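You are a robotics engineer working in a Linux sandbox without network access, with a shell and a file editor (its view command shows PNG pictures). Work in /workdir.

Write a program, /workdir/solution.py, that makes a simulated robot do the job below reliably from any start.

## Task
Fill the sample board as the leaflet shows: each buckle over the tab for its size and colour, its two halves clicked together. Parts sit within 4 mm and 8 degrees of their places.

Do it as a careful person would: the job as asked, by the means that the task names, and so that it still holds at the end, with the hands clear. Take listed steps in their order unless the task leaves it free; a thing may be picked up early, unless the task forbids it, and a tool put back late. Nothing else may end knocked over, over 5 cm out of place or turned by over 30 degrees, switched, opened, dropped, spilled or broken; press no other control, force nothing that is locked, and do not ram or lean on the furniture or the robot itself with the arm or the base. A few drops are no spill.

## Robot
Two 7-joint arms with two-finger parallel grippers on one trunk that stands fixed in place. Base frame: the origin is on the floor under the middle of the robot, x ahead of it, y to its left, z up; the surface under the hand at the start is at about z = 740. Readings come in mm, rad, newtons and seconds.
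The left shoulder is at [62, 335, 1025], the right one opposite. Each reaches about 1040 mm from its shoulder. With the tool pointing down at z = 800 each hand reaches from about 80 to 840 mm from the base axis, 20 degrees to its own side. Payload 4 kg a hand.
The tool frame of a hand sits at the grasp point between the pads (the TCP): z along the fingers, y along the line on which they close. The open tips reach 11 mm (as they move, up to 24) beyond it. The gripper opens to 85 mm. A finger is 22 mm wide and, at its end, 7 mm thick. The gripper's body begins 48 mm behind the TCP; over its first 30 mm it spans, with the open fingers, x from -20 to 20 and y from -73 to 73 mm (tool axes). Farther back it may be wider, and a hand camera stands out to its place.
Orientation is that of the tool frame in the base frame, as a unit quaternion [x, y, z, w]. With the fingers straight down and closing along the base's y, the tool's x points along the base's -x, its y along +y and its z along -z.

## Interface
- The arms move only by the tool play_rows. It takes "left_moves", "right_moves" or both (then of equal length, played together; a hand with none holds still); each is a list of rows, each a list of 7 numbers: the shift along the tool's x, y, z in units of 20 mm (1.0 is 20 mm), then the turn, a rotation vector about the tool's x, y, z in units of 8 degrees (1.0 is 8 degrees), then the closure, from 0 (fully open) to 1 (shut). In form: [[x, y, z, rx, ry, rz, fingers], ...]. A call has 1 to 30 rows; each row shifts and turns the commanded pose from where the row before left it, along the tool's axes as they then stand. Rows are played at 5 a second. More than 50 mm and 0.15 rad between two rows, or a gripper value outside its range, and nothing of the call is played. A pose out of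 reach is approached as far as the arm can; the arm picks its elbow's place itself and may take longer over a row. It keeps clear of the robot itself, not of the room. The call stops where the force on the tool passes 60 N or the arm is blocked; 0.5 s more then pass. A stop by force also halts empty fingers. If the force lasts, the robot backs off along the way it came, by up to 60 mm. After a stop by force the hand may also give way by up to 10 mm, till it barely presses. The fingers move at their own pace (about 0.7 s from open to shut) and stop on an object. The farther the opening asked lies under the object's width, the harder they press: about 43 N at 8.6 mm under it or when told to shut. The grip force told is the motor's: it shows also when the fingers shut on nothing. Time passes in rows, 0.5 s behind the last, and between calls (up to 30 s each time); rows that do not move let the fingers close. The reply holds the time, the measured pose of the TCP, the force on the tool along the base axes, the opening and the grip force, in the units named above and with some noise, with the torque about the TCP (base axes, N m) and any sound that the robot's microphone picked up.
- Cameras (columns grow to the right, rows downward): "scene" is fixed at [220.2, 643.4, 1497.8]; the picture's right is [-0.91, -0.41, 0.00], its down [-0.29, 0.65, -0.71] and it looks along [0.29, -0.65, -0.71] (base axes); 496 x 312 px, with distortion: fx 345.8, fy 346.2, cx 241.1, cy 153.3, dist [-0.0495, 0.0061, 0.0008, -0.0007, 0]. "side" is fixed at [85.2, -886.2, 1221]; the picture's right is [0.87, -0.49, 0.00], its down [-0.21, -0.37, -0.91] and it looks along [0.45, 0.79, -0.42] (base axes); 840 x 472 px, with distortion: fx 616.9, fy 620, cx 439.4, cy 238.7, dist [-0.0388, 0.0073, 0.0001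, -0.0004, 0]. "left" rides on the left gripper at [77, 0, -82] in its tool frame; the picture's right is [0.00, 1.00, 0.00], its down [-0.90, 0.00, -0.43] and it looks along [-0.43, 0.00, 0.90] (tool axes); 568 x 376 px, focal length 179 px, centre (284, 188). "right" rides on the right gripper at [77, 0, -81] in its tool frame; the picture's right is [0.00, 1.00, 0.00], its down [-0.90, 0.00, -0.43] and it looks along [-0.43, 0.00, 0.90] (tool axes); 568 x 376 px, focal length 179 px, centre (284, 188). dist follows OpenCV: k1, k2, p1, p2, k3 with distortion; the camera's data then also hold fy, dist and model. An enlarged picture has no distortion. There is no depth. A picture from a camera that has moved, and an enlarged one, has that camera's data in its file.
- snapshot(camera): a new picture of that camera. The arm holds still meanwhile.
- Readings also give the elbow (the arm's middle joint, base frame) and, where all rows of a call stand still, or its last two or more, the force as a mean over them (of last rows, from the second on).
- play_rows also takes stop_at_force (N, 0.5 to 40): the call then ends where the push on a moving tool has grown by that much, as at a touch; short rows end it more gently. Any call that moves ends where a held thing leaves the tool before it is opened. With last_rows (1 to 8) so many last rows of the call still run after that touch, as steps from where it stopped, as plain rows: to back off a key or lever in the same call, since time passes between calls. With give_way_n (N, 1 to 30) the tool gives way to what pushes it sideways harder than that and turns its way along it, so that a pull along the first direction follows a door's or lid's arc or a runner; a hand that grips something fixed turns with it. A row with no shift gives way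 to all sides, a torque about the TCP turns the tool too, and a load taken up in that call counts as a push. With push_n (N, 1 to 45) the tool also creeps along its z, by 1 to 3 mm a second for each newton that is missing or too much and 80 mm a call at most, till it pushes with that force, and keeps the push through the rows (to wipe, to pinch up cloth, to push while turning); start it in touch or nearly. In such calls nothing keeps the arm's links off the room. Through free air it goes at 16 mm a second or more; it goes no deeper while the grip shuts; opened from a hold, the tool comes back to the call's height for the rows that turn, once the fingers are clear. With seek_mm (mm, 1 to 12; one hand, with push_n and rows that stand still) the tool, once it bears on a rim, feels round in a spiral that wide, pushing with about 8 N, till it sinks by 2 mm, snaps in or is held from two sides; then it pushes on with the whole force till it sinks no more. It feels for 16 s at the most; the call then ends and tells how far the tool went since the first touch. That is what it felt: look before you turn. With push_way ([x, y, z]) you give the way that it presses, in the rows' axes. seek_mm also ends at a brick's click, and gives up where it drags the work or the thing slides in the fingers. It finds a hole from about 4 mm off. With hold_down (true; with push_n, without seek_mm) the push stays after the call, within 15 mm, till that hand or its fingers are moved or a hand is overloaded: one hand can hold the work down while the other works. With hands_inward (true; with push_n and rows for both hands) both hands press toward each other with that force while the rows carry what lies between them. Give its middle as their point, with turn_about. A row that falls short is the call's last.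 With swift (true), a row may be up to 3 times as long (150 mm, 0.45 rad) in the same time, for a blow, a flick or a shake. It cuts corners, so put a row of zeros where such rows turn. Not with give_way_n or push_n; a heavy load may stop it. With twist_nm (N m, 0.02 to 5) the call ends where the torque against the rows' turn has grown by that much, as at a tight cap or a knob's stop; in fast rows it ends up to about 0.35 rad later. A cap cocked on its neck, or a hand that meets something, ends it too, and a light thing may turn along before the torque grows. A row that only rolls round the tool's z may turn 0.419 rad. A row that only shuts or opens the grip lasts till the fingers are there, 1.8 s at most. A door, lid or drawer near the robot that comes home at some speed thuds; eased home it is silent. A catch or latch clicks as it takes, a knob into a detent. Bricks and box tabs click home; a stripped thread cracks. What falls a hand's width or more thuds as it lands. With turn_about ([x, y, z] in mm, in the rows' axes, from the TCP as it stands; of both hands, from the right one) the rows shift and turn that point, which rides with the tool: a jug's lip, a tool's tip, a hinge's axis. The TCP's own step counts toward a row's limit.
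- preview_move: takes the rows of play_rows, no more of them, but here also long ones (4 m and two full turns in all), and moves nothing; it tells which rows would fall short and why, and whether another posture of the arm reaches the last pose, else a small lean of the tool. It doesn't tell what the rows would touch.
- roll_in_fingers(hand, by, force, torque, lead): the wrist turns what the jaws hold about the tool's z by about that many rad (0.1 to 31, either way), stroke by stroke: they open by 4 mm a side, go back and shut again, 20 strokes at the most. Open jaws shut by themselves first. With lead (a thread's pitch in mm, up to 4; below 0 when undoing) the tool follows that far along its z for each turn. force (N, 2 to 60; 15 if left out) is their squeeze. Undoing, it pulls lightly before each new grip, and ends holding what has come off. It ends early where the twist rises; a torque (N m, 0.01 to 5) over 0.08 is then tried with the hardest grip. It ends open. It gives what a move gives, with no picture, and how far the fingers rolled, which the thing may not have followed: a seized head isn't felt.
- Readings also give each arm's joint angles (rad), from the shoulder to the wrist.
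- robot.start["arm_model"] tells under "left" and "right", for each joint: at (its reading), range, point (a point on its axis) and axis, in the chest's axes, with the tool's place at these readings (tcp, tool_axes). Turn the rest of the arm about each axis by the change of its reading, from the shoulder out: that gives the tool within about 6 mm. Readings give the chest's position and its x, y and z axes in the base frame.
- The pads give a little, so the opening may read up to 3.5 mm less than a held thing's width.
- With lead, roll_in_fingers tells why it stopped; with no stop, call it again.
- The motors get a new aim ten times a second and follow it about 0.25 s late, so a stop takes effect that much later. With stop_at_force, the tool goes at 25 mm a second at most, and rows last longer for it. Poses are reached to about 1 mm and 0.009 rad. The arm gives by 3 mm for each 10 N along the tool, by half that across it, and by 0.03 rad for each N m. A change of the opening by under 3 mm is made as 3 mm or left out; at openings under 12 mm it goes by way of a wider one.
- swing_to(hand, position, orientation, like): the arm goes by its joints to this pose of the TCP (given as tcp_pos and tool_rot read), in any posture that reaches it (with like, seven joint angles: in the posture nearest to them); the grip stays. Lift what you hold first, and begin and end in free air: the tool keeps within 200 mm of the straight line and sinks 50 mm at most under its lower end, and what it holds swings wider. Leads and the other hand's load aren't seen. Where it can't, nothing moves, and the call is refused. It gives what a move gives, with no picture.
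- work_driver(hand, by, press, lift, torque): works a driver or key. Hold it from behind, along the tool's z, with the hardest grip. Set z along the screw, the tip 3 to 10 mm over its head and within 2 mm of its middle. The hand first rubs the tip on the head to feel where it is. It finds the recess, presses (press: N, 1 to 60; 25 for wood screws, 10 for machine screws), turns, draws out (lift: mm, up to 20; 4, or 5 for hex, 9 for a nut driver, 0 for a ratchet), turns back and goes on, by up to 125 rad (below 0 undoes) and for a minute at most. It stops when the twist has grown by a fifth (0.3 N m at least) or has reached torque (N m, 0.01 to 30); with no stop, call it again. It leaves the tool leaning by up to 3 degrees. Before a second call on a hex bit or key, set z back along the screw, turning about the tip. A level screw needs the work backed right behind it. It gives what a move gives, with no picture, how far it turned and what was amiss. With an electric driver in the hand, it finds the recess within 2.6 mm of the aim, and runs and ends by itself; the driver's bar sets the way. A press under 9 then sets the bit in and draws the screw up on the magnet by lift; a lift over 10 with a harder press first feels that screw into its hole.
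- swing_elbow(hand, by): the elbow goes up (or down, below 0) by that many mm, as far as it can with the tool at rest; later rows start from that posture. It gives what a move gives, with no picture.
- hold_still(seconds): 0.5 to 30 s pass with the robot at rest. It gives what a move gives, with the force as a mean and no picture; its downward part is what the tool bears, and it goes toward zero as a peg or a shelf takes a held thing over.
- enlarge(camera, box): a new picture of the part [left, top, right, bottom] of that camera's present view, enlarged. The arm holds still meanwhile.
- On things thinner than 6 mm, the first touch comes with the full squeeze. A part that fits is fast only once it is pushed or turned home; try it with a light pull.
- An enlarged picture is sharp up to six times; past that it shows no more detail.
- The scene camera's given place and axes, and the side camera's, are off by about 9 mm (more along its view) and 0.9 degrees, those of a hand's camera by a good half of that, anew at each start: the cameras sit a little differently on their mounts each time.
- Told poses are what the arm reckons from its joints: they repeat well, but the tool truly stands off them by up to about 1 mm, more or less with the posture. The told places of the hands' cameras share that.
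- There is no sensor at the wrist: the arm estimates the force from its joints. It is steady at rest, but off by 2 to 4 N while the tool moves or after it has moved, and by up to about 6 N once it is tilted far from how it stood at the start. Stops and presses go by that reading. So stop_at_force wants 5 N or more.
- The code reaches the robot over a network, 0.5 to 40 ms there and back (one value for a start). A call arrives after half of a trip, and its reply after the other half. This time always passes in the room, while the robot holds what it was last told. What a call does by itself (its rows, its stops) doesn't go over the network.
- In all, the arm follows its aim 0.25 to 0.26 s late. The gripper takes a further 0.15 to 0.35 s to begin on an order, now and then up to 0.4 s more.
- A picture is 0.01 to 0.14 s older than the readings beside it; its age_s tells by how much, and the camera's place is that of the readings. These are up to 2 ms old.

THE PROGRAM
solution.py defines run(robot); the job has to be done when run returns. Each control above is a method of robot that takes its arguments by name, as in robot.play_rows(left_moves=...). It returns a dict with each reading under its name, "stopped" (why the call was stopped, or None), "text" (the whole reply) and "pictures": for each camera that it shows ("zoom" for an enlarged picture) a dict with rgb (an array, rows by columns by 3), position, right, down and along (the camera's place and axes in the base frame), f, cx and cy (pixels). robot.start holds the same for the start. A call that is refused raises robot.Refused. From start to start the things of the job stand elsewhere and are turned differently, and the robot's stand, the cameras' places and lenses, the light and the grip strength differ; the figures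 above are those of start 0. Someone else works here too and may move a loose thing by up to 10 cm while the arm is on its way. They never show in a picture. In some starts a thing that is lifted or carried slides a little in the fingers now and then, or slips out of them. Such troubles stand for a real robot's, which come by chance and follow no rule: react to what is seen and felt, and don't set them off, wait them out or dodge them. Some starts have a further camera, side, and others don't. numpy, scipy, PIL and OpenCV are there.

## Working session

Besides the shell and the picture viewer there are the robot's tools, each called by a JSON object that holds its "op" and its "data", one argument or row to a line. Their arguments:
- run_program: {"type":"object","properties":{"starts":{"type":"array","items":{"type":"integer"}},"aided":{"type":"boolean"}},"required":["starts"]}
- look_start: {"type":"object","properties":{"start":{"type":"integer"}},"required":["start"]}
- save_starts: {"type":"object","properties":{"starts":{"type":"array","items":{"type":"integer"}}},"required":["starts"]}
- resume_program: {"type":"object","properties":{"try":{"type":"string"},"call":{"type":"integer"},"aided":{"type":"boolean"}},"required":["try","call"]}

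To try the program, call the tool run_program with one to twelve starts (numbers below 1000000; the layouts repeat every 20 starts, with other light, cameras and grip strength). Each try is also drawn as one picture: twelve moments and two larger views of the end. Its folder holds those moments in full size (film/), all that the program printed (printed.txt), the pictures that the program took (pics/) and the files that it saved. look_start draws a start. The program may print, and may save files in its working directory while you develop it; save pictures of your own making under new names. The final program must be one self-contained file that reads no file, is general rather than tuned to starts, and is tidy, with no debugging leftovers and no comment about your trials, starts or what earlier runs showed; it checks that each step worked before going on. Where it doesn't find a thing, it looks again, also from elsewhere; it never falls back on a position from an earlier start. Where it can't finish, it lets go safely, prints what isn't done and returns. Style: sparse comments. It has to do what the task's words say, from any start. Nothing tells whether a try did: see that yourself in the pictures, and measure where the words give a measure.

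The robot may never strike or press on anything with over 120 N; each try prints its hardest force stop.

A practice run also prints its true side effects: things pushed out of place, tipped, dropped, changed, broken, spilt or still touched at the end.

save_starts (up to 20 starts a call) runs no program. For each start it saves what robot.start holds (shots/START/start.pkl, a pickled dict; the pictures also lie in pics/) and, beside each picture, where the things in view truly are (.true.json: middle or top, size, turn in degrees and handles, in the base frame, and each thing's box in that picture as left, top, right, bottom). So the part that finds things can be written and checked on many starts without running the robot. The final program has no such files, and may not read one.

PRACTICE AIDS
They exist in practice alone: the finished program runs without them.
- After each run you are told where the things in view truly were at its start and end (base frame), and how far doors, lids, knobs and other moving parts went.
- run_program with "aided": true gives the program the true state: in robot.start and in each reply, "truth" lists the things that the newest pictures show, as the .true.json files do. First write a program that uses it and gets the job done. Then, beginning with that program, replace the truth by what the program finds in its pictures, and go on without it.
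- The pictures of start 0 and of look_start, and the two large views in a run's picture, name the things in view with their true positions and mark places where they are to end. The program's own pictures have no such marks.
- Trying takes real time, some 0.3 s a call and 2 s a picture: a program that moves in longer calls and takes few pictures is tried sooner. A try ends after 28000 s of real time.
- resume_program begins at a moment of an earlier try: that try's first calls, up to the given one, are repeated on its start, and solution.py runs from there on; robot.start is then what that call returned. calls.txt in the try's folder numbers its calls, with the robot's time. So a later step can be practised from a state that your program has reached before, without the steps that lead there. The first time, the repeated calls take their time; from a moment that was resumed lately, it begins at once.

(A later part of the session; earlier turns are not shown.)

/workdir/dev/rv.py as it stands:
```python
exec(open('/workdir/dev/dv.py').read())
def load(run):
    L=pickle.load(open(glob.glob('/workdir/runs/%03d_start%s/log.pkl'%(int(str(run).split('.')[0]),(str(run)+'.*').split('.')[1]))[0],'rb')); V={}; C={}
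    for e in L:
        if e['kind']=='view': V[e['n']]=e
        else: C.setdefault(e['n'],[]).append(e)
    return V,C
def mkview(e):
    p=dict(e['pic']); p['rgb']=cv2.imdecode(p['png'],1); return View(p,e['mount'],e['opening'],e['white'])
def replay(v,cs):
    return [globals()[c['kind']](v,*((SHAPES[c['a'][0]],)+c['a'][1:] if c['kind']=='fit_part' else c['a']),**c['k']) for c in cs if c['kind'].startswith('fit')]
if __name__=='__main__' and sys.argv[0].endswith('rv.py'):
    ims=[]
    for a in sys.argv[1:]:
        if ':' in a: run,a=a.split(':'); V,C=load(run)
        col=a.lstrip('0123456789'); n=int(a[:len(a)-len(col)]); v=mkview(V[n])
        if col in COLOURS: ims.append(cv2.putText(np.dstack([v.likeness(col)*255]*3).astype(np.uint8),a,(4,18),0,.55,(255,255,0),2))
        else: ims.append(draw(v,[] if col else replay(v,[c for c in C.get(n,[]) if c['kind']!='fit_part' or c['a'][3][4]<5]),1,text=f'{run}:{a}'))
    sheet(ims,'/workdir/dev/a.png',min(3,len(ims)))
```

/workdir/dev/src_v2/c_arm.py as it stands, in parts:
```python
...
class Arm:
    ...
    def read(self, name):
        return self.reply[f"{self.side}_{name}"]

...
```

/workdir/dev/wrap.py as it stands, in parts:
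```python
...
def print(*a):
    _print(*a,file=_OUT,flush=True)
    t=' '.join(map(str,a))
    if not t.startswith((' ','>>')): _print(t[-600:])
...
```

{"op": "run_program", "data": {
  "starts": [200,201,202,203,204,205,206,207,208,209]
}}

```text
start 200: the program ran to its end; ended at 726 s after 474 calls; force stops 0; side effects: none; picture: runs/017_start200/film.png
truly, at the start (base frame, mm): wide black buckle body middle [497.0, 213.0, 755.0], turned -94.0 degrees; wide red buckle body middle [405.0, 302.0, 755.0], turned -94.0 degrees; wide teal buckle body middle [394.0, 138.0, 755.0], turned -94.0 degrees; narrow black buckle body middle [396.0, 220.0, 754.0], turned -94.0 degrees; narrow red buckle body middle [488.0, 132.0, 754.0], turned -94.0 degrees; narrow teal buckle body middle [499.0, 296.0, 754.0], turned -94.0 degrees; wide black buckle clip middle [395.0, -442.0, 755.0], turned -94.0 degrees; wide red buckle clip middle [508.0, -285.0, 755.0], turned -94.0 degrees; wide teal buckle clip middle [502.0, -367.0, 755.0], turned -94.0 degrees; narrow black buckle clip middle [493.0, -448.0, 754.0], turned -94.0 degrees; narrow red buckle clip middle [397.0, -360.0, 754.0], turned -94.0 degrees; narrow teal buckle clip middle [402.0, -278.0, 754.0], turned -94.0 degrees; buckle clip board middle [452.0, -363.0, 744.0], turned -94.0 degrees; buckle sample board middle [465.0, -80.0, 751.0], turned -90.0 degrees; buckle body board middle [445.0, 217.0, 744.0], turned -94.0 degrees; teal cord lock barrel middle [610.0, -745.0, 764.0], turned -90.0 degrees
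truly, at the end (base frame, mm): wide black buckle body middle [547.0, 4.0, 757.0], turned -90.0 degrees; wide red buckle body middle [547.0, -79.0, 758.0], turned -90.0 degrees; wide teal buckle body middle [547.0, -163.0, 757.0], turned -90.0 degrees; narrow black buckle body middle [412.0, 4.0, 756.0], turned -91.0 degrees; narrow red buckle body middle [413.0, -79.0, 756.0], turned -90.0 degrees; narrow teal buckle body middle [414.0, -163.0, 756.0], turned -90.0 degrees; wide black buckle clip middle [523.0, 3.0, 757.0], turned -90.0 degrees; wide red buckle clip middle [523.0, -79.0, 758.0], turned -90.0 degrees; wide teal buckle clip middle [523.0, -163.0, 757.0], turned -90.0 degrees; narrow black buckle clip middle [389.0, 5.0, 756.0], turned -91.0 degrees; narrow red buckle clip middle [390.0, -79.0, 756.0], turned -90.0 degrees; narrow teal buckle clip middle [390.0, -163.0, 756.0], turned -90.0 degrees; buckle clip board middle [452.0, -363.0, 744.0], turned -94.0 degrees; buckle body board middle [445.0, 217.0, 744.0], turned -94.0 degrees
All six buckles are on their tabs and closed.

start 201: the program ran to its end; ended at 775 s after 482 calls; force stops 0; side effects: none; picture: runs/017_start201/film.png
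truly, at the start (base frame, mm): wide black buckle body middle [605.0, 410.0, 755.0], turned -87.0 degrees; wide red buckle body middle [503.0, 487.0, 755.0], turned -87.0 degrees; wide teal buckle body middle [511.0, 323.0, 755.0], turned -87.0 degrees; narrow black buckle body middle [503.0, 405.0, 754.0], turned -87.0 degrees; narrow red buckle body middle [605.0, 328.0, 754.0], turned -87.0 degrees; narrow teal buckle body middle [597.0, 491.0, 754.0], turned -87.0 degrees; wide black buckle clip middle [482.0, -239.0, 755.0], turned -88.0 degrees; wide red buckle clip middle [578.0, -71.0, 755.0], turned -88.0 degrees; wide teal buckle clip middle [581.0, -153.0, 755.0], turned -88.0 degrees; narrow black buckle clip middle [581.0, -235.0, 754.0], turned -88.0 degrees; narrow red buckle clip middle [475.0, -157.0, 754.0], turned -88.0 degrees; narrow teal buckle clip middle [472.0, -75.0, 754.0], turned -88.0 degrees; buckle clip board middle [530.0, -155.0, 744.0], turned -88.0 degrees; buckle sample board middle [565.0, 120.0, 751.0], turned -90.0 degrees; buckle body board middle [553.0, 407.0, 744.0], turned -87.0 degrees
truly, at the end (base frame, mm): wide black buckle body middle [645.0, 204.0, 758.0], turned -90.0 degrees; wide red buckle body middle [645.0, 120.0, 757.0], turned -91.0 degrees; wide teal buckle body middle [645.0, 38.0, 757.0], turned -91.0 degrees; narrow black buckle body middle [511.0, 204.0, 756.0], turned -92.0 degrees; narrow red buckle body middle [512.0, 120.0, 756.0], turned -90.0 degrees; narrow teal buckle body middle [511.0, 38.0, 756.0], turned -91.0 degrees; wide black buckle clip middle [622.0, 204.0, 758.0], turned -90.0 degrees; wide red buckle clip middle [622.0, 120.0, 757.0], turned -91.0 degrees; wide teal buckle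 clip middle [621.0, 38.0, 757.0], turned -91.0 degrees; narrow black buckle clip middle [488.0, 205.0, 756.0], turned -92.0 degrees; narrow red buckle clip middle [488.0, 120.0, 756.0], turned -90.0 degrees; narrow teal buckle clip middle [488.0, 38.0, 756.0], turned -91.0 degrees; buckle body board middle [553.0, 407.0, 744.0], turned -87.0 degrees; teal cord lock barrel middle [710.0, -545.0, 764.0], turned -90.0 degrees; buckle clip board middle [530.0, -155.0, 744.0], turned -88.0 degrees
All six buckles are on their tabs and closed.

start 202: the program ran to its end; ended at 744 s after 484 calls; force stops 0; side effects: none; picture: runs/017_start202/film.png
truly, at the start (base frame, mm): wide black buckle body middle [657.0, 307.0, 755.0], turned -85.0 degrees; wide red buckle body middle [552.0, 381.0, 755.0], turned -85.0 degrees; wide teal buckle body middle [566.0, 217.0, 755.0], turned -85.0 degrees; narrow black buckle body middle [556.0, 299.0, 754.0], turned -85.0 degrees; narrow red buckle body middle [660.0, 225.0, 754.0], turned -85.0 degrees; narrow teal buckle body middle [647.0, 388.0, 754.0], turned -85.0 degrees; wide black buckle clip middle [541.0, -338.0, 755.0], turned -94.0 degrees; wide red buckle clip middle [655.0, -182.0, 755.0], turned -94.0 degrees; wide teal buckle clip middle [649.0, -264.0, 755.0], turned -94.0 degrees; narrow black buckle clip middle [639.0, -345.0, 754.0], turned -94.0 degrees; narrow red buckle clip middle [543.0, -256.0, 754.0], turned -94.0 degrees; narrow teal buckle clip middle [549.0, -174.0, 754.0], turned -94.0 degrees; buckle body board middle [605.0, 303.0, 744.0], turned -85.0 degrees; buckle clip board middle [598.0, -260.0, 744.0], turned -94.0 degrees; buckle sample board middle [615.0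, 20.0, 751.0], turned -90.0 degrees
truly, at the end (base frame, mm): wide black buckle body middle [696.0, 103.0, 757.0], turned -90.0 degrees; wide red buckle body middle [695.0, 19.0, 758.0], turned -90.0 degrees; wide teal buckle body middle [696.0, -63.0, 757.0], turned -90.0 degrees; narrow black buckle body middle [562.0, 103.0, 756.0], turned -90.0 degrees; narrow red buckle body middle [562.0, 20.0, 756.0], turned -90.0 degrees; narrow teal buckle body middle [562.0, -64.0, 756.0], turned -89.0 degrees; wide black buckle clip middle [672.0, 103.0, 757.0], turned -90.0 degrees; wide red buckle clip middle [672.0, 19.0, 758.0], turned -90.0 degrees; wide teal buckle clip middle [672.0, -63.0, 757.0], turned -90.0 degrees; narrow black buckle clip middle [538.0, 103.0, 756.0], turned -90.0 degrees; narrow red buckle clip middle [539.0, 20.0, 756.0], turned -90.0 degrees; narrow teal buckle clip middle [539.0, -64.0, 756.0], turned -89.0 degrees; buckle body board middle [605.0, 303.0, 744.0], turned -85.0 degrees; buckle clip board middle [598.0, -260.0, 744.0], turned -94.0 degrees
Trying again: stopped in row 5 (left hand): the held thing left the tool; the commanded pose is now the measured one
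Trying again: stopped in row 8 (right hand): the held thing left the tool; the commanded pose is now the measured one
All six buckles are on their tabs and closed.

start 203: the program ran to its end; ended at 770 s after 513 calls; force stops 0; side effects: none; picture: runs/017_start203/film.png
truly, at the start (base frame, mm): wide black buckle body middle [497.0, 364.0, 755.0], turned -94.0 degrees; wide red buckle body middle [405.0, 453.0, 755.0], turned -94.0 degrees; wide teal buckle body middle [394.0, 289.0, 755.0], turned -94.0 degrees; narrow black buckle body middle [396.0, 371.0, 754.0], turned -94.0 degrees; narrow red buckle body middle [488.0, 283.0, 754.0], turned -94.0 degrees; narrow teal buckle body middle [499.0, 446.0, 754.0], turned -94.0 degrees; wide black buckle clip middle [386.0, -296.0, 755.0], turned -87.0 degrees; wide red buckle clip middle [478.0, -126.0, 755.0], turned -87.0 degrees; wide teal buckle clip middle [483.0, -208.0, 755.0], turned -87.0 degrees; narrow black buckle clip middle [484.0, -290.0, 754.0], turned -87.0 degrees; narrow red buckle clip middle [378.0, -214.0, 754.0], turned -87.0 degrees; narrow teal buckle clip middle [373.0, -132.0, 754.0], turned -87.0 degrees; buckle clip board middle [433.0, -211.0, 744.0], turned -87.0 degrees; buckle body board middle [445.0, 368.0, 744.0], turned -94.0 degrees; buckle sample board middle [465.0, 70.0, 751.0], turned -90.0 degrees; leaflet middle [788.0, 99.0, 873.0], turned -73.0 degrees
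truly, at the end (base frame, mm): wide black buckle body middle [548.0, 156.0, 757.0], turned -91.0 degrees; wide red buckle body middle [549.0, 71.0, 757.0], turned -90.0 degrees; wide teal buckle body middle [549.0, -12.0, 757.0], turned -90.0 degrees; narrow black buckle body middle [415.0, 154.0, 756.0], turned -90.0 degrees; narrow red buckle body middle [415.0, 71.0, 756.0], turned -90.0 degrees; narrow teal buckle body middle [416.0, -12.0, 756.0], turned -91.0 degrees; wide black buckle clip middle [525.0, 156.0, 757.0], turned -91.0 degrees; wide red buckle clip middle [525.0, 71.0, 757.0], turned -90.0 degrees; wide teal buckle clip middle [525.0, -12.0, 757.0], turned -90.0 degrees; narrow black buckle clip middle [392.0, 155.0, 756.0], turned -90.0 degrees; narrow red buckle clip middle [392.0, 71.0, 756.0], turned -90.0 degrees; narrow teal buckle clip middle [392.0, -12.0, 756.0], turned -91.0 degrees; buckle body board middle [445.0, 368.0, 744.0], turned -94.0 degrees; buckle clip board middle [433.0, -211.0, 744.0], turned -87.0 degrees; teal cord lock barrel middle [610.0, -595.0, 764.0], turned -90.0 degrees; red cord lock barrel middle [670.0, -595.0, 764.0], turned -90.0 degrees
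All six buckles are on their tabs and closed.

start 204: the program ran to its end; ended at 768 s after 485 calls; force stops 0; side effects: none; picture: runs/017_start204/film.png
truly, at the start (base frame, mm): wide black buckle body middle [503.0, 399.0, 755.0], turned -95.0 degrees; wide red buckle body middle [412.0, 490.0, 755.0], turned -95.0 degrees; wide teal buckle body middle [398.0, 326.0, 755.0], turned -95.0 degrees; narrow black buckle body middle [402.0, 408.0, 754.0], turned -95.0 degrees; narrow red buckle body middle [492.0, 318.0, 754.0], turned -95.0 degrees; narrow teal buckle body middle [506.0, 481.0, 754.0], turned -95.0 degrees; wide black buckle clip middle [393.0, -235.0, 755.0], turned -90.0 degrees; wide red buckle clip middle [494.0, -70.0, 755.0], turned -90.0 degrees; wide teal buckle clip middle [495.0, -152.0, 755.0], turned -90.0 degrees; narrow black buckle clip middle [492.0, -234.0, 754.0], turned -90.0 degrees; narrow red buckle clip middle [389.0, -153.0, 754.0], turned -90.0 degrees; narrow teal buckle clip middle [389.0, -71.0, 754.0], turned -90.0 degrees; buckle body board middle [451.0, 404.0, 744.0], turned -95.0 degrees; buckle clip board middle [444.0, -152.0, 744.0], turned -90.0 degrees; buckle sample board middle [465.0, 120.0, 751.0], turned -90.0 degrees
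truly, at the end (base frame, mm): wide black buckle body middle [547.0, 203.0, 757.0], turned -89.0 degrees; wide red buckle body middle [547.0, 119.0, 757.0], turned -89.0 degrees; wide teal buckle body middle [547.0, 35.0, 758.0], turned -90.0 degrees; narrow black buckle body middle [413.0, 203.0, 756.0], turned -90.0 degrees; narrow red buckle body middle [413.0, 119.0, 756.0], turned -89.0 degrees; narrow teal buckle body middle [412.0, 37.0, 756.0], turned -90.0 degrees; wide black buckle clip middle [524.0, 203.0, 757.0], turned -89.0 degrees; wide red buckle clip middle [523.0, 118.0, 757.0], turned -89.0 degrees; wide teal buckle clip middle [523.0, 35.0, 758.0], turned -90.0 degrees; narrow black buckle clip middle [390.0, 203.0, 756.0], turned -90.0 degrees; narrow red buckle clip middle [390.0, 118.0, 756.0], turned -89.0 degrees; narrow teal buckle clip middle [389.0, 36.0, 756.0], turned -90.0 degrees; buckle body board middle [451.0, 404.0, 744.0], turned -95.0 degrees; teal cord lock barrel middle [610.0, -545.0, 764.0], turned -90.0 degrees; red cord lock barrel middle [670.0, -545.0, 764.0], turned -90.0 degrees; barrel block middle [670.0, -545.0, 746.0], turned -90.0 degrees
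All six buckles are on their tabs and closed.

start 205: the program ran to its end; ended at 755 s after 490 calls; force stops 0; side effects: none; picture: runs/017_start205/film.png
truly, at the start (base frame, mm): wide black buckle body middle [460.0, 347.0, 755.0], turned -89.0 degrees; wide red buckle body middle [361.0, 428.0, 755.0], turned -89.0 degrees; wide teal buckle body middle [364.0, 264.0, 755.0], turned -89.0 degrees; narrow black buckle body middle [359.0, 346.0, 754.0], turned -89.0 degrees; narrow red buckle body middle [458.0, 265.0, 754.0], turned -89.0 degrees; narrow teal buckle body middle [456.0, 429.0, 754.0], turned -89.0 degrees; wide black buckle clip middle [323.0, -295.0, 755.0], turned -90.0 degrees; wide red buckle clip middle [424.0, -130.0, 755.0], turned -90.0 degrees; wide teal buckle clip middle [425.0, -212.0, 755.0], turned -90.0 degrees; narrow black buckle clip middle [422.0, -294.0, 754.0], turned -90.0 degrees; narrow red buckle clip middle [319.0, -213.0, 754.0], turned -90.0 degrees; narrow teal buckle clip middle [319.0, -131.0, 754.0], turned -90.0 degrees; buckle body board middle [408.0, 347.0, 744.0], turned -89.0 degrees; buckle sample board middle [415.0, 70.0, 751.0], turned -90.0 degrees; buckle clip board middle [374.0, -212.0, 744.0], turned -90.0 degrees; leaflet middle [813.0, -63.0, 873.0], turned -84.0 degrees
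truly, at the end (base frame, mm): wide black buckle body middle [496.0, 152.0, 758.0], turned -88.0 degrees; wide red buckle body middle [496.0, 69.0, 757.0], turned -90.0 degrees; wide teal buckle body middle [496.0, -14.0, 758.0], turned -89.0 degrees; narrow black buckle body middle [363.0, 153.0, 756.0], turned -90.0 degrees; narrow red buckle body middle [362.0, 69.0, 756.0], turned -89.0 degrees; narrow teal buckle body middle [362.0, -13.0, 756.0], turned -90.0 degrees; wide black buckle clip middle [473.0, 152.0, 758.0], turned -88.0 degrees; wide red buckle clip middle [472.0, 69.0, 757.0], turned -90.0 degrees; wide teal buckle clip middle [472.0, -14.0, 758.0], turned -89.0 degrees; narrow black buckle clip middle [340.0, 153.0, 756.0], turned -90.0 degrees; narrow red buckle clip middle [339.0, 68.0, 756.0], turned -89.0 degrees; narrow teal buckle clip middle [339.0, -13.0, 756.0], turned -90.0 degrees; buckle body board middle [408.0, 347.0, 744.0], turned -89.0 degrees; teal cord lock barrel middle [560.0, -595.0, 764.0], turned -90.0 degrees; buckle clip board middle [374.0, -212.0, 744.0], turned -90.0 degrees; red cord lock barrel middle [620.0, -595.0, 764.0], turned -90.0 degrees
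All six buckles are on their tabs and closed.

start 206: the program ran to its end; ended at 739 s after 478 calls; force stops 0; side effects: none; picture: runs/017_start206/film.png
truly, at the start (base frame, mm): wide black buckle body middle [447.0, 255.0, 755.0], turned -90.0 degrees; wide red buckle body middle [349.0, 337.0, 755.0], turned -90.0 degrees; wide teal buckle body middle [349.0, 173.0, 755.0], turned -90.0 degrees; narrow black buckle body middle [345.0, 255.0, 754.0], turned -90.0 degrees; narrow red buckle body middle [443.0, 173.0, 754.0], turned -90.0 degrees; narrow teal buckle body middle [443.0, 337.0, 754.0], turned -90.0 degrees; wide black buckle clip middle [342.0, -388.0, 755.0], turned -95.0 degrees; wide red buckle clip middle [457.0, -233.0, 755.0], turned -95.0 degrees; wide teal buckle clip middle [450.0, -315.0, 755.0], turned -95.0 degrees; narrow black buckle clip middle [440.0, -396.0, 754.0], turned -95.0 degrees; narrow red buckle clip middle [345.0, -306.0, 754.0], turned -95.0 degrees; narrow teal buckle clip middle [351.0, -224.0, 754.0], turned -95.0 degrees; buckle clip board middle [400.0, -311.0, 744.0], turned -95.0 degrees; buckle body board middle [395.0, 255.0, 744.0], turned -90.0 degrees; leaflet middle [708.0, -36.0, 873.0], turned -80.0 degrees; buckle sample board middle [415.0, -30.0, 751.0], turned -90.0 degrees
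truly, at the end (base frame, mm): wide black buckle body middle [497.0, 53.0, 757.0], turned -89.0 degrees; wide red buckle body middle [496.0, -31.0, 757.0], turned -88.0 degrees; wide teal buckle body middle [497.0, -115.0, 757.0], turned -89.0 degrees; narrow black buckle body middle [363.0, 53.0, 756.0], turned -88.0 degrees; narrow red buckle body middle [362.0, -31.0, 756.0], turned -88.0 degrees; narrow teal buckle body middle [364.0, -115.0, 756.0], turned -89.0 degrees; wide black buckle clip middle [474.0, 53.0, 757.0], turned -89.0 degrees; wide red buckle clip middle [473.0, -32.0, 757.0], turned -88.0 degrees; wide teal buckle clip middle [473.0, -116.0, 758.0], turned -89.0 degrees; narrow black buckle clip middle [340.0, 52.0, 756.0], turned -88.0 degrees; narrow red buckle clip middle [339.0, -32.0, 756.0], turned -88.0 degrees; narrow teal buckle clip middle [340.0, -115.0, 756.0], turned -89.0 degrees; buckle clip board middle [400.0, -311.0, 744.0], turned -95.0 degrees; buckle body board middle [395.0, 255.0, 744.0], turned -90.0 degrees; teal cord lock barrel middle [560.0, -695.0, 764.0], turned -90.0 degrees; red cord lock barrel middle [620.0, -695.0, 764.0], turned -90.0 degrees
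All six buckles are on their tabs and closed.

start 207: the program ran to its end; ended at 772 s after 517 calls; force stops 0; side effects: none; picture: runs/017_start207/film.png
truly, at the start (base frame, mm): wide black buckle body middle [508.0, 301.0, 755.0], turned -89.0 degrees; wide red buckle body middle [408.0, 381.0, 755.0], turned -89.0 degrees; wide teal buckle body middle [412.0, 217.0, 755.0], turned -89.0 degrees; narrow black buckle body middle [407.0, 299.0, 754.0], turned -89.0 degrees; narrow red buckle body middle [507.0, 219.0, 754.0], turned -89.0 degrees; narrow teal buckle body middle [503.0, 383.0, 754.0], turned -89.0 degrees; wide black buckle clip middle [407.0, -342.0, 755.0], turned -93.0 degrees; wide red buckle clip middle [519.0, -185.0, 755.0], turned -93.0 degrees; wide teal buckle clip middle [514.0, -267.0, 755.0], turned -93.0 degrees; narrow black buckle clip middle [506.0, -348.0, 754.0], turned -93.0 degrees; narrow red buckle clip middle [409.0, -260.0, 754.0], turned -93.0 degrees; narrow teal buckle clip middle [414.0, -179.0, 754.0], turned -93.0 degrees; buckle clip board middle [464.0, -264.0, 744.0], turned -93.0 degrees; buckle sample board middle [465.0, 20.0, 751.0], turned -90.0 degrees; buckle body board middle [456.0, 300.0, 744.0], turned -89.0 degrees; leaflet middle [837.0, -95.0, 873.0], turned -103.0 degrees
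truly, at the end (base frame, mm): wide black buckle body middle [547.0, 101.0, 757.0], turned -90.0 degrees; wide red buckle body middle [546.0, 17.0, 757.0], turned -89.0 degrees; wide teal buckle body middle [545.0, -65.0, 758.0], turned -90.0 degrees; narrow black buckle body middle [414.0, 102.0, 756.0], turned -89.0 degrees; narrow red buckle body middle [413.0, 18.0, 756.0], turned -88.0 degrees; narrow teal buckle body middle [413.0, -66.0, 756.0], turned -89.0 degrees; wide black buckle clip middle [523.0, 101.0, 757.0], turned -90.0 degrees; wide red buckle clip middle [523.0, 16.0, 757.0], turned -89.0 degrees; wide teal buckle clip middle [521.0, -65.0, 758.0], turned -90.0 degrees; narrow black buckle clip middle [390.0, 101.0, 756.0], turned -89.0 degrees; narrow red buckle clip middle [390.0, 17.0, 756.0], turned -88.0 degrees; narrow teal buckle clip middle [389.0, -66.0, 756.0], turned -89.0 degrees; buckle body board middle [456.0, 300.0, 744.0], turned -89.0 degrees; buckle clip board middle [464.0, -264.0, 744.0], turned -93.0 degrees; teal cord lock barrel middle [610.0, -645.0, 764.0], turned -90.0 degrees; red cord lock barrel middle [670.0, -645.0, 764.0], turned -90.0 degrees
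Trying again: stopped in row 3 (right hand): the held thing left the tool; the commanded pose is now the measured one
All six buckles are on their tabs and closed.

start 208: the program ran to its end; ended at 2211 s after 1573 calls; force stops 1, the hardest at 60 N; side effects: none; picture: runs/017_start208/film.png
truly, at the start (base frame, mm): wide black buckle body middle [453.0, 371.0, 755.0], turned -90.0 degrees; wide red buckle body middle [355.0, 453.0, 755.0], turned -90.0 degrees; wide teal buckle body middle [355.0, 289.0, 755.0], turned -90.0 degrees; narrow black buckle body middle [352.0, 371.0, 754.0], turned -90.0 degrees; narrow red buckle body middle [450.0, 289.0, 754.0], turned -90.0 degrees; narrow teal buckle body middle [449.0, 453.0, 754.0], turned -90.0 degrees; wide black buckle clip middle [343.0, -291.0, 755.0], turned -94.0 degrees; wide red buckle clip middle [455.0, -134.0, 755.0], turned -94.0 degrees; wide teal buckle clip middle [450.0, -216.0, 755.0], turned -94.0 degrees; narrow black buckle clip middle [441.0, -298.0, 754.0], turned -94.0 degrees; narrow red buckle clip middle [345.0, -209.0, 754.0], turned -94.0 degrees; narrow teal buckle clip middle [350.0, -128.0, 754.0], turned -94.0 degrees; buckle clip board middle [400.0, -213.0, 744.0], turned -94.0 degrees; leaflet middle [718.0, 111.0, 873.0], turned -84.0 degrees; buckle body board middle [401.0, 371.0, 744.0], turned -90.0 degrees; buckle sample board middle [415.0, 70.0, 751.0], turned -90.0 degrees
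truly, at the end (base frame, mm): wide black buckle body middle [495.0, 153.0, 757.0], turned -90.0 degrees; wide red buckle body middle [495.0, 69.0, 758.0], turned -90.0 degrees; wide teal buckle body middle [495.0, -12.0, 758.0], turned -91.0 degrees; narrow black buckle body middle [362.0, 153.0, 756.0], turned -89.0 degrees; narrow red buckle body middle [362.0, 69.0, 756.0], turned -89.0 degrees; narrow teal buckle body middle [466.0, -259.0, 754.0], turned -123.0 degrees; wide black buckle clip middle [472.0, 153.0, 757.0], turned -90.0 degrees; wide red buckle clip middle [471.0, 69.0, 758.0], turned -90.0 degrees; wide teal buckle clip middle [471.0, -12.0, 758.0], turned -91.0 degrees; narrow black buckle clip middle [339.0, 152.0, 756.0], turned -89.0 degrees; narrow red buckle clip middle [338.0, 68.0, 756.0], turned -89.0 degrees; narrow teal buckle clip middle [446.0, -246.0, 754.0], turned -123.0 degrees; buckle body board middle [401.0, 371.0, 744.0], turned -90.0 degrees; teal cord lock barrel middle [560.0, -595.0, 764.0], turned -90.0 degrees; buckle clip board middle [400.0, -213.0, 744.0], turned -94.0 degrees; red cord lock barrel middle [620.0, -595.0, 764.0], turned -90.0 degrees
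Trying again: stopped in row 20 (left hand): the held thing left the tool; the commanded pose is now the measured one
Trying again: the narrow teal clip was not gripped as meant
Trying again: the narrow teal clip was not gripped as meant
Trying again: the narrow teal clip was not gripped as meant
Trying again: the narrow teal clip was not found
Trying again: the narrow teal clip was not found
Trying again: the narrow teal body was not gripped as meant
Trying again: the narrow teal body was not gripped as meant
Trying again: the narrow teal body was not gripped as meant
Trying again: the narrow teal body was not gripped as meant
Trying again: the narrow teal clip could not be made out
Trying again: the narrow teal clip was not found
Trying again: the fingers missed the narrow teal clip
Trying again: the narrow teal clip was not found
Trying again: the narrow teal clip was not found
Trying again: the fingers missed the narrow teal clip
Trying again: the narrow teal clip was not gripped as meant
Trying again: the narrow teal clip was not found
Trying again: the fingers missed the narrow teal clip
Trying again: the narrow teal clip was not gripped as meant
Trying again: the narrow teal clip was not found
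Not done: narrow teal clip

start 209: the program ran to its end; ended at 776 s after 505 calls; force stops 0; side effects: none; picture: runs/017_start209/film.png
truly, at the start (base frame, mm): wide black buckle body middle [546.0, 357.0, 755.0], turned -92.0 degrees; wide red buckle body middle [451.0, 442.0, 755.0], turned -92.0 degrees; wide teal buckle body middle [446.0, 278.0, 755.0], turned -92.0 degrees; narrow black buckle body middle [445.0, 360.0, 754.0], turned -92.0 degrees; narrow red buckle body middle [540.0, 275.0, 754.0], turned -92.0 degrees; narrow teal buckle body middle [546.0, 439.0, 754.0], turned -92.0 degrees; wide black buckle clip middle [444.0, -297.0, 755.0], turned -90.0 degrees; wide red buckle clip middle [546.0, -133.0, 755.0], turned -90.0 degrees; wide teal buckle clip middle [546.0, -215.0, 755.0], turned -90.0 degrees; narrow black buckle clip middle [542.0, -297.0, 754.0], turned -90.0 degrees; narrow red buckle clip middle [440.0, -215.0, 754.0], turned -90.0 degrees; narrow teal buckle clip middle [440.0, -133.0, 754.0], turned -90.0 degrees; buckle clip board middle [495.0, -215.0, 744.0], turned -90.0 degrees; buckle body board middle [494.0, 359.0, 744.0], turned -92.0 degrees; buckle sample board middle [515.0, 70.0, 751.0], turned -90.0 degrees; leaflet middle [852.0, 37.0, 873.0], turned -100.0 degrees
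truly, at the end (base frame, mm): wide black buckle body middle [602.0, 135.0, 757.0], turned -90.0 degrees; wide red buckle body middle [603.0, 52.0, 757.0], turned -90.0 degrees; wide teal buckle body middle [602.0, -32.0, 758.0], turned -91.0 degrees; narrow black buckle body middle [468.0, 134.0, 756.0], turned -90.0 degrees; narrow red buckle body middle [469.0, 51.0, 756.0], turned -90.0 degrees; narrow teal buckle body middle [469.0, -32.0, 756.0], turned -93.0 degrees; wide black buckle clip middle [578.0, 135.0, 757.0], turned -90.0 degrees; wide red buckle clip middle [579.0, 52.0, 758.0], turned -90.0 degrees; wide teal buckle clip middle [578.0, -31.0, 758.0], turned -91.0 degrees; narrow black buckle clip middle [444.0, 134.0, 756.0], turned -90.0 degrees; narrow red buckle clip middle [445.0, 51.0, 756.0], turned -90.0 degrees; narrow teal buckle clip middle [446.0, -31.0, 756.0], turned -93.0 degrees; buckle body board middle [494.0, 359.0, 744.0], turned -92.0 degrees; buckle clip board middle [495.0, -215.0, 744.0], turned -90.0 degrees; teal cord lock barrel middle [660.0, -595.0, 764.0], turned -90.0 degrees
All six buckles are on their tabs and closed.
```

```bash
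cd /workdir; ls runs/017_start208 runs/017_start208/pics | head -20; ls runs/017_start208/pics | wc -l; sed -n '1,3p;355,420p' runs/017_start208/calls.txt | cut -c1-200
```

```text
runs/017_start208:
calls.txt
film
film.png
pics
printed.txt
solution.py

runs/017_start208/pics:
000_left.json
000_left.png
000_right.json
000_right.png
000_scene.json
000_scene.png
000_side.json
000_side.png
003_right.json
003_right.png
006_right.json
870
1 2.6 s play_rows
2 4.5 s play_rows
3 4.5 s snapshot
355 541.1 s play_rows
356 543.0 s play_rows
357 543.0 s enlarge
358 545.0 s play_rows
359 546.9 s play_rows
360 546.9 s snapshot
361 547.0 s enlarge
362 548.1 s play_rows
363 549.2 s play_rows
364 550.3 s play_rows
365 551.4 s play_rows
366 556.1 s play_rows
367 558.2 s play_rows
368 559.9 s play_rows
369 561.0 s play_rows
370 561.0 s enlarge
371 562.6 s play_rows
372 563.7 s play_rows
373 564.8 s play_rows
374 565.9 s play_rows
375 567.8 s play_rows
376 569.7 s play_rows
377 569.7 s enlarge
378 569.8 s enlarge
379 571.0 s play_rows
380 572.1 s play_rows
381 573.2 s play_rows
382 574.3 s play_rows
383 576.6 s play_rows
384 576.6 s enlarge
385 577.7 s play_rows
386 580.4 s play_rows
387 582.1 s play_rows
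388 583.8 s play_rows
389 587.7 s play_rows
390 587.7 s enlarge
391 591.7 s play_rows
392 591.7 s enlarge
393 593.3 s play_rows
394 594.4 s play_rows
395 595.5 s play_rows
396 596.6 s play_rows
397 598.5 s play_rows
398 600.4 s play_rows
399 600.4 s enlarge
400 602.3 s play_rows
401 604.0 s play_rows
402 605.9 s play_rows
403 605.9 s snapshot
404 607.4 s play_rows
405 607.4 s enlarge
406 609.1 s play_rows
407 609.1 s enlarge
408 610.7 s play_rows
409 611.8 s play_rows
410 612.9 s play_rows
411 614.0 s play_rows
412 615.9 s play_rows
413 617.6 s play_rows
414 617.6 s enlarge
415 619.5 s play_rows
416 621.2 s play_rows
417 623.1 s play_rows
418 623.1 s snapshot
419 624.6 s play_rows
420 624.6 s enlarge
```

View /workdir/runs/017_start208/film.png

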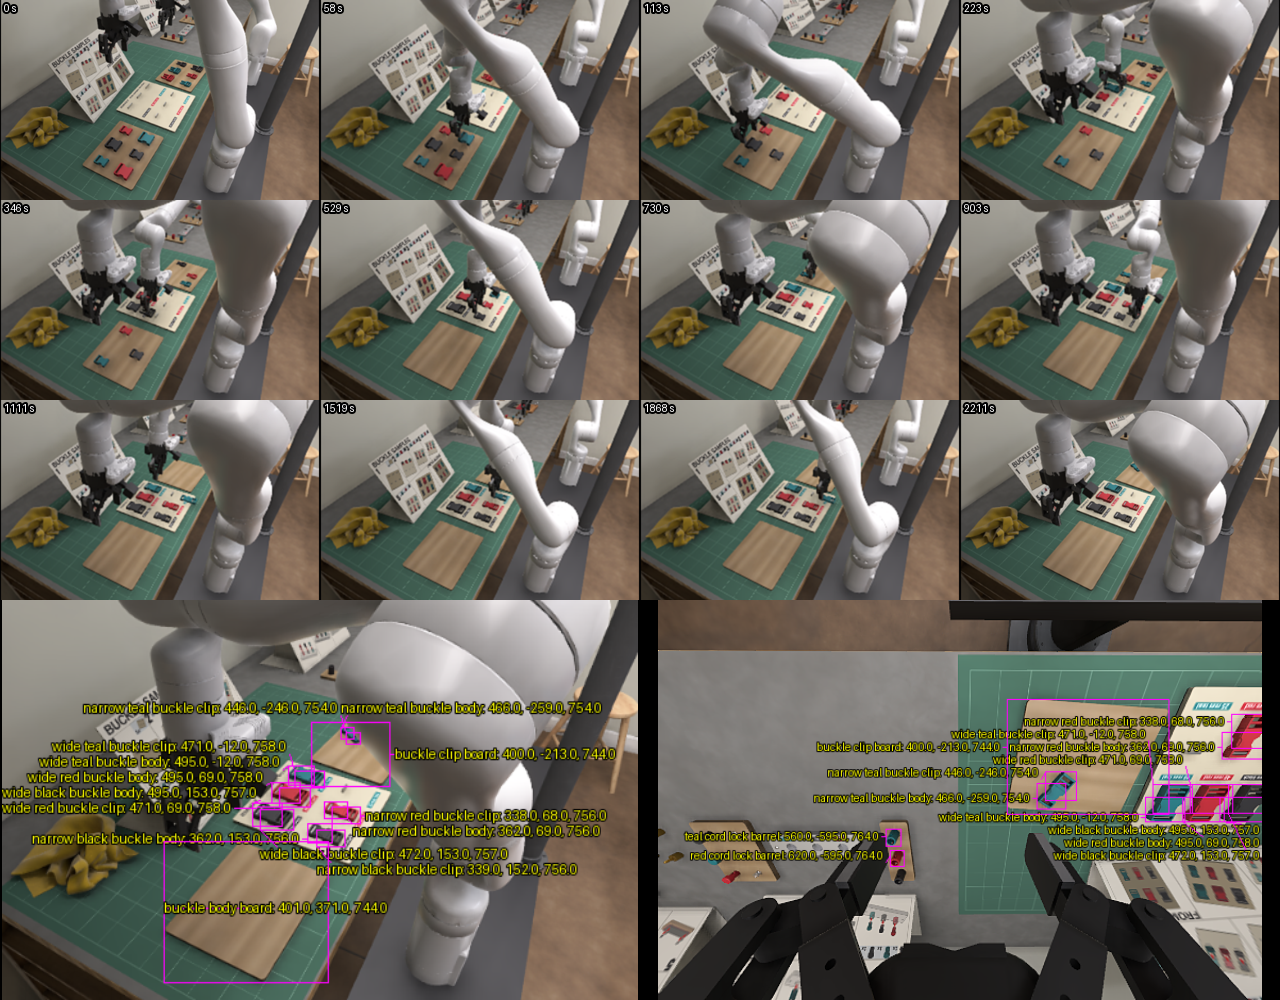

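```bash
cd /workdir; cat > dev/ps.py <<'E'
import sys,glob,cv2,numpy as np,os
d=sys.argv[1]; lo,hi=int(sys.argv[2]),int(sys.argv[3])
fs=sorted((int(os.path.basename(f).split('_')[0]),f) for f in glob.glob(f'/workdir/runs/{d}/pics/*.png'))
ims=[]
for n,f in fs:
    if lo<=n<=hi:
        im=cv2.resize(cv2.imread(f),(284,188),interpolation=cv2.INTER_AREA); ims.append(cv2.putText(im,os.path.basename(f)[:-4],(3,14),0,.45,(0,255,255),1))
ims=ims[:36]
while len(ims)%6: ims.append(ims[0]*0)
cv2.imwrite('/workdir/dev/a.png',np.vstack([np.hstack(ims[i:i+6]) for i in range(0,len(ims),6)]))
E
python dev/ps.py 017_start208 345 490
```

```text
(no output)
```

View /workdir/dev/a.png

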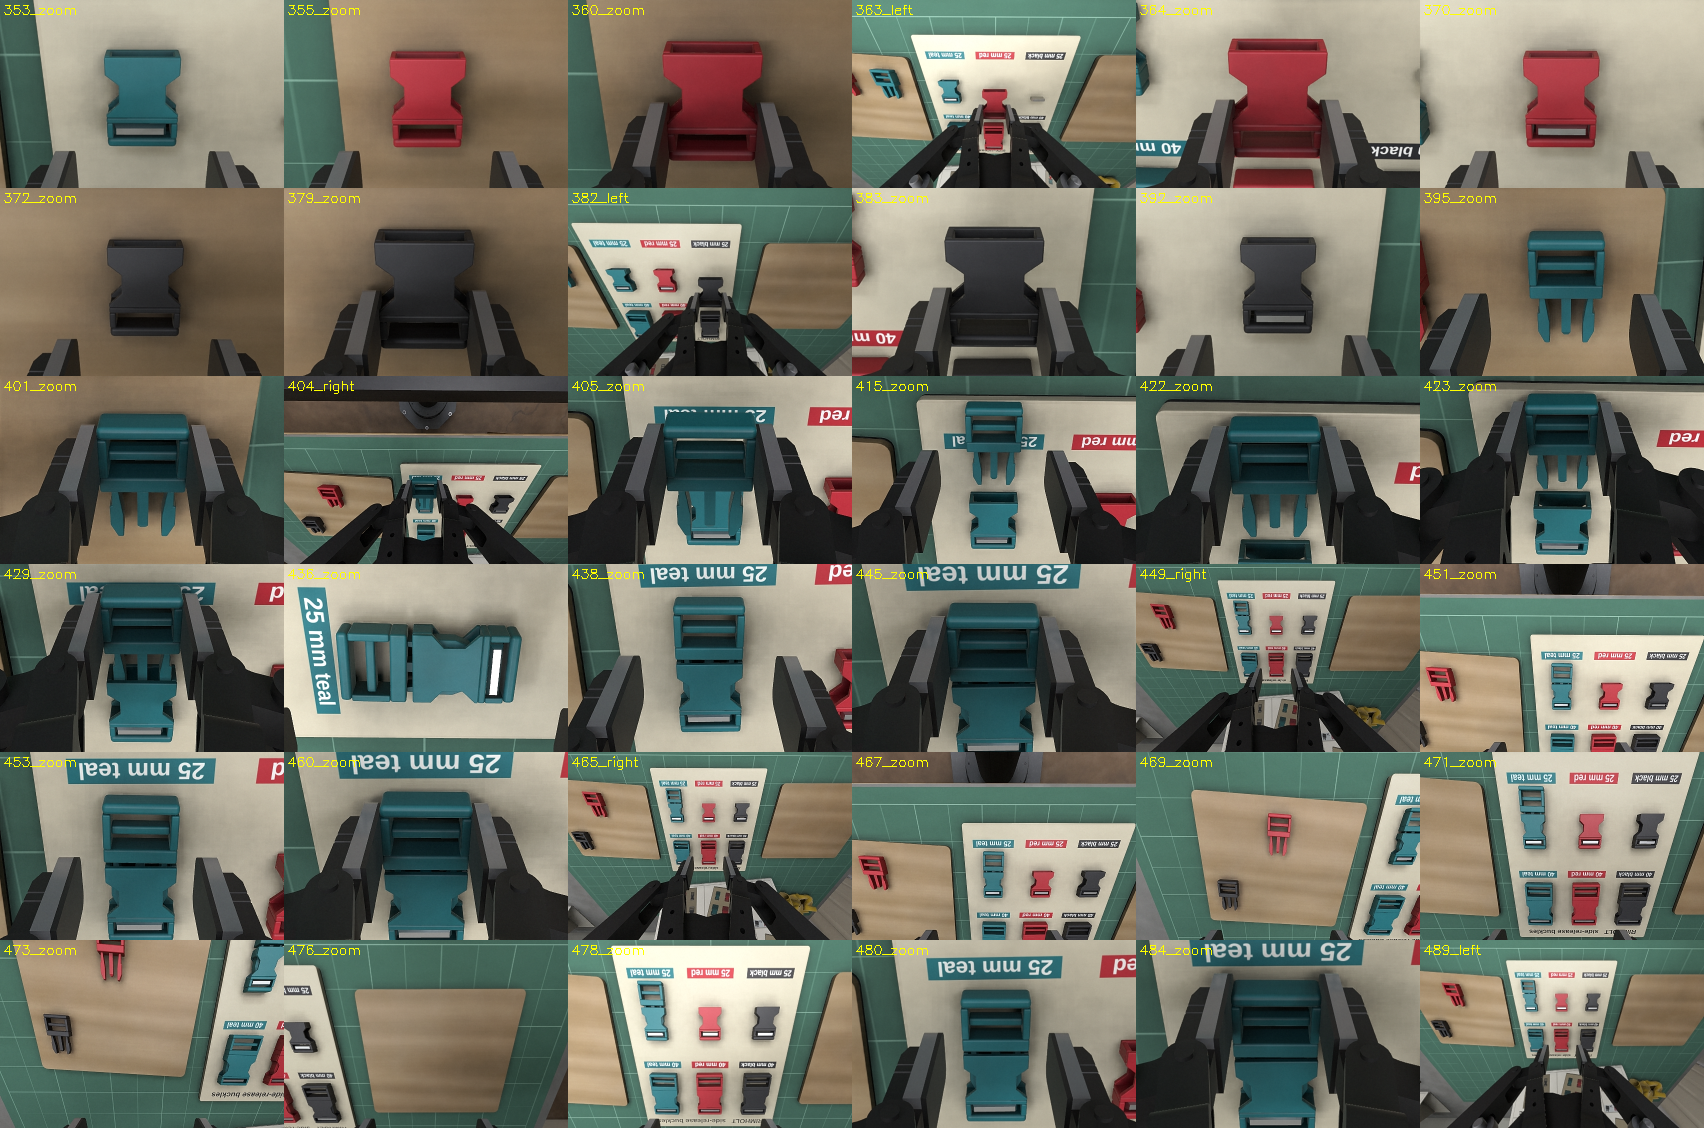

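```bash
cd /workdir; python - <<'E'
exec(open('/workdir/dev/rv.py').read().split("if __name__")[0])
import re,collections
G=collections.defaultdict(list); again=[]
for d in sorted(glob.glob('/workdir/runs/01[2-6]_*')):
    L=open(d+'/trace.txt').read().split('\n>> ')
    for i,b in enumerate(L):
        if b.startswith('pinch') and L[i-1].startswith('slide_in'):
            size=b.split()[1]; m=re.findall(r'#(\d+) fit_part \w+ (\S+) (\S+) (\S+) .*? s (\S+) n (\d+)',b)
            m=[x for x in m if x[0]==m[0][0]]
            fe=re.findall(r'feel (\w+) off (\S+) (\S+) (\S+).* F (.*)',L[i-1])
            if len(m)>=2:
                clip=max(m[1:],key=lambda x:float(x[4])); G[size].append((float(m[0][1])-float(clip[1]),float(clip[4]),int(clip[5]),fe[-1][0]=='True'))
                if L[i+1].startswith('slide_in'): again.append((d[-12:],size,round(G[size][-1][0],1),'Trying' in L[i+1],re.findall(r'#(\d+) .* s (\S+) n (\d+)',L[i+1])[2:4]))
for k,a in G.items():
    a=np.array(a); print(k,len(a),'gap',np.percentile(a[:,0],[0,10,50,90,97,100]),'support',np.percentile(a[:,1],[0,5,50]),'n',np.percentile(a[:,2],[0,50]),'stopped',a[:,3].mean())
print(again)
E
python dev/ps.py 017_start209 20 200
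```

```text
wide 90 gap [1.  1.3 1.4 2.  2.5 3.1] support [0.81 0.88 0.95] n [ 99. 114.] stopped 0.0
narrow 85 gap [0.1  1.1  1.3  1.46 1.5  1.8 ] support [0.79 0.81 0.92] n [72. 95.] stopped 0.0
[('013_start106', 'wide', 2.7, False, [('62', '0.00', '0'), ('62', '0.00', '0')]), ('013_start114', 'wide', 3.1, False, [('52', '0.98', '53'), ('53', '0.85', '90')]), ('/016_start19', 'wide', 2.8, False, [('95', '0.94', '49'), ('96', '0.79', '83')])]
```

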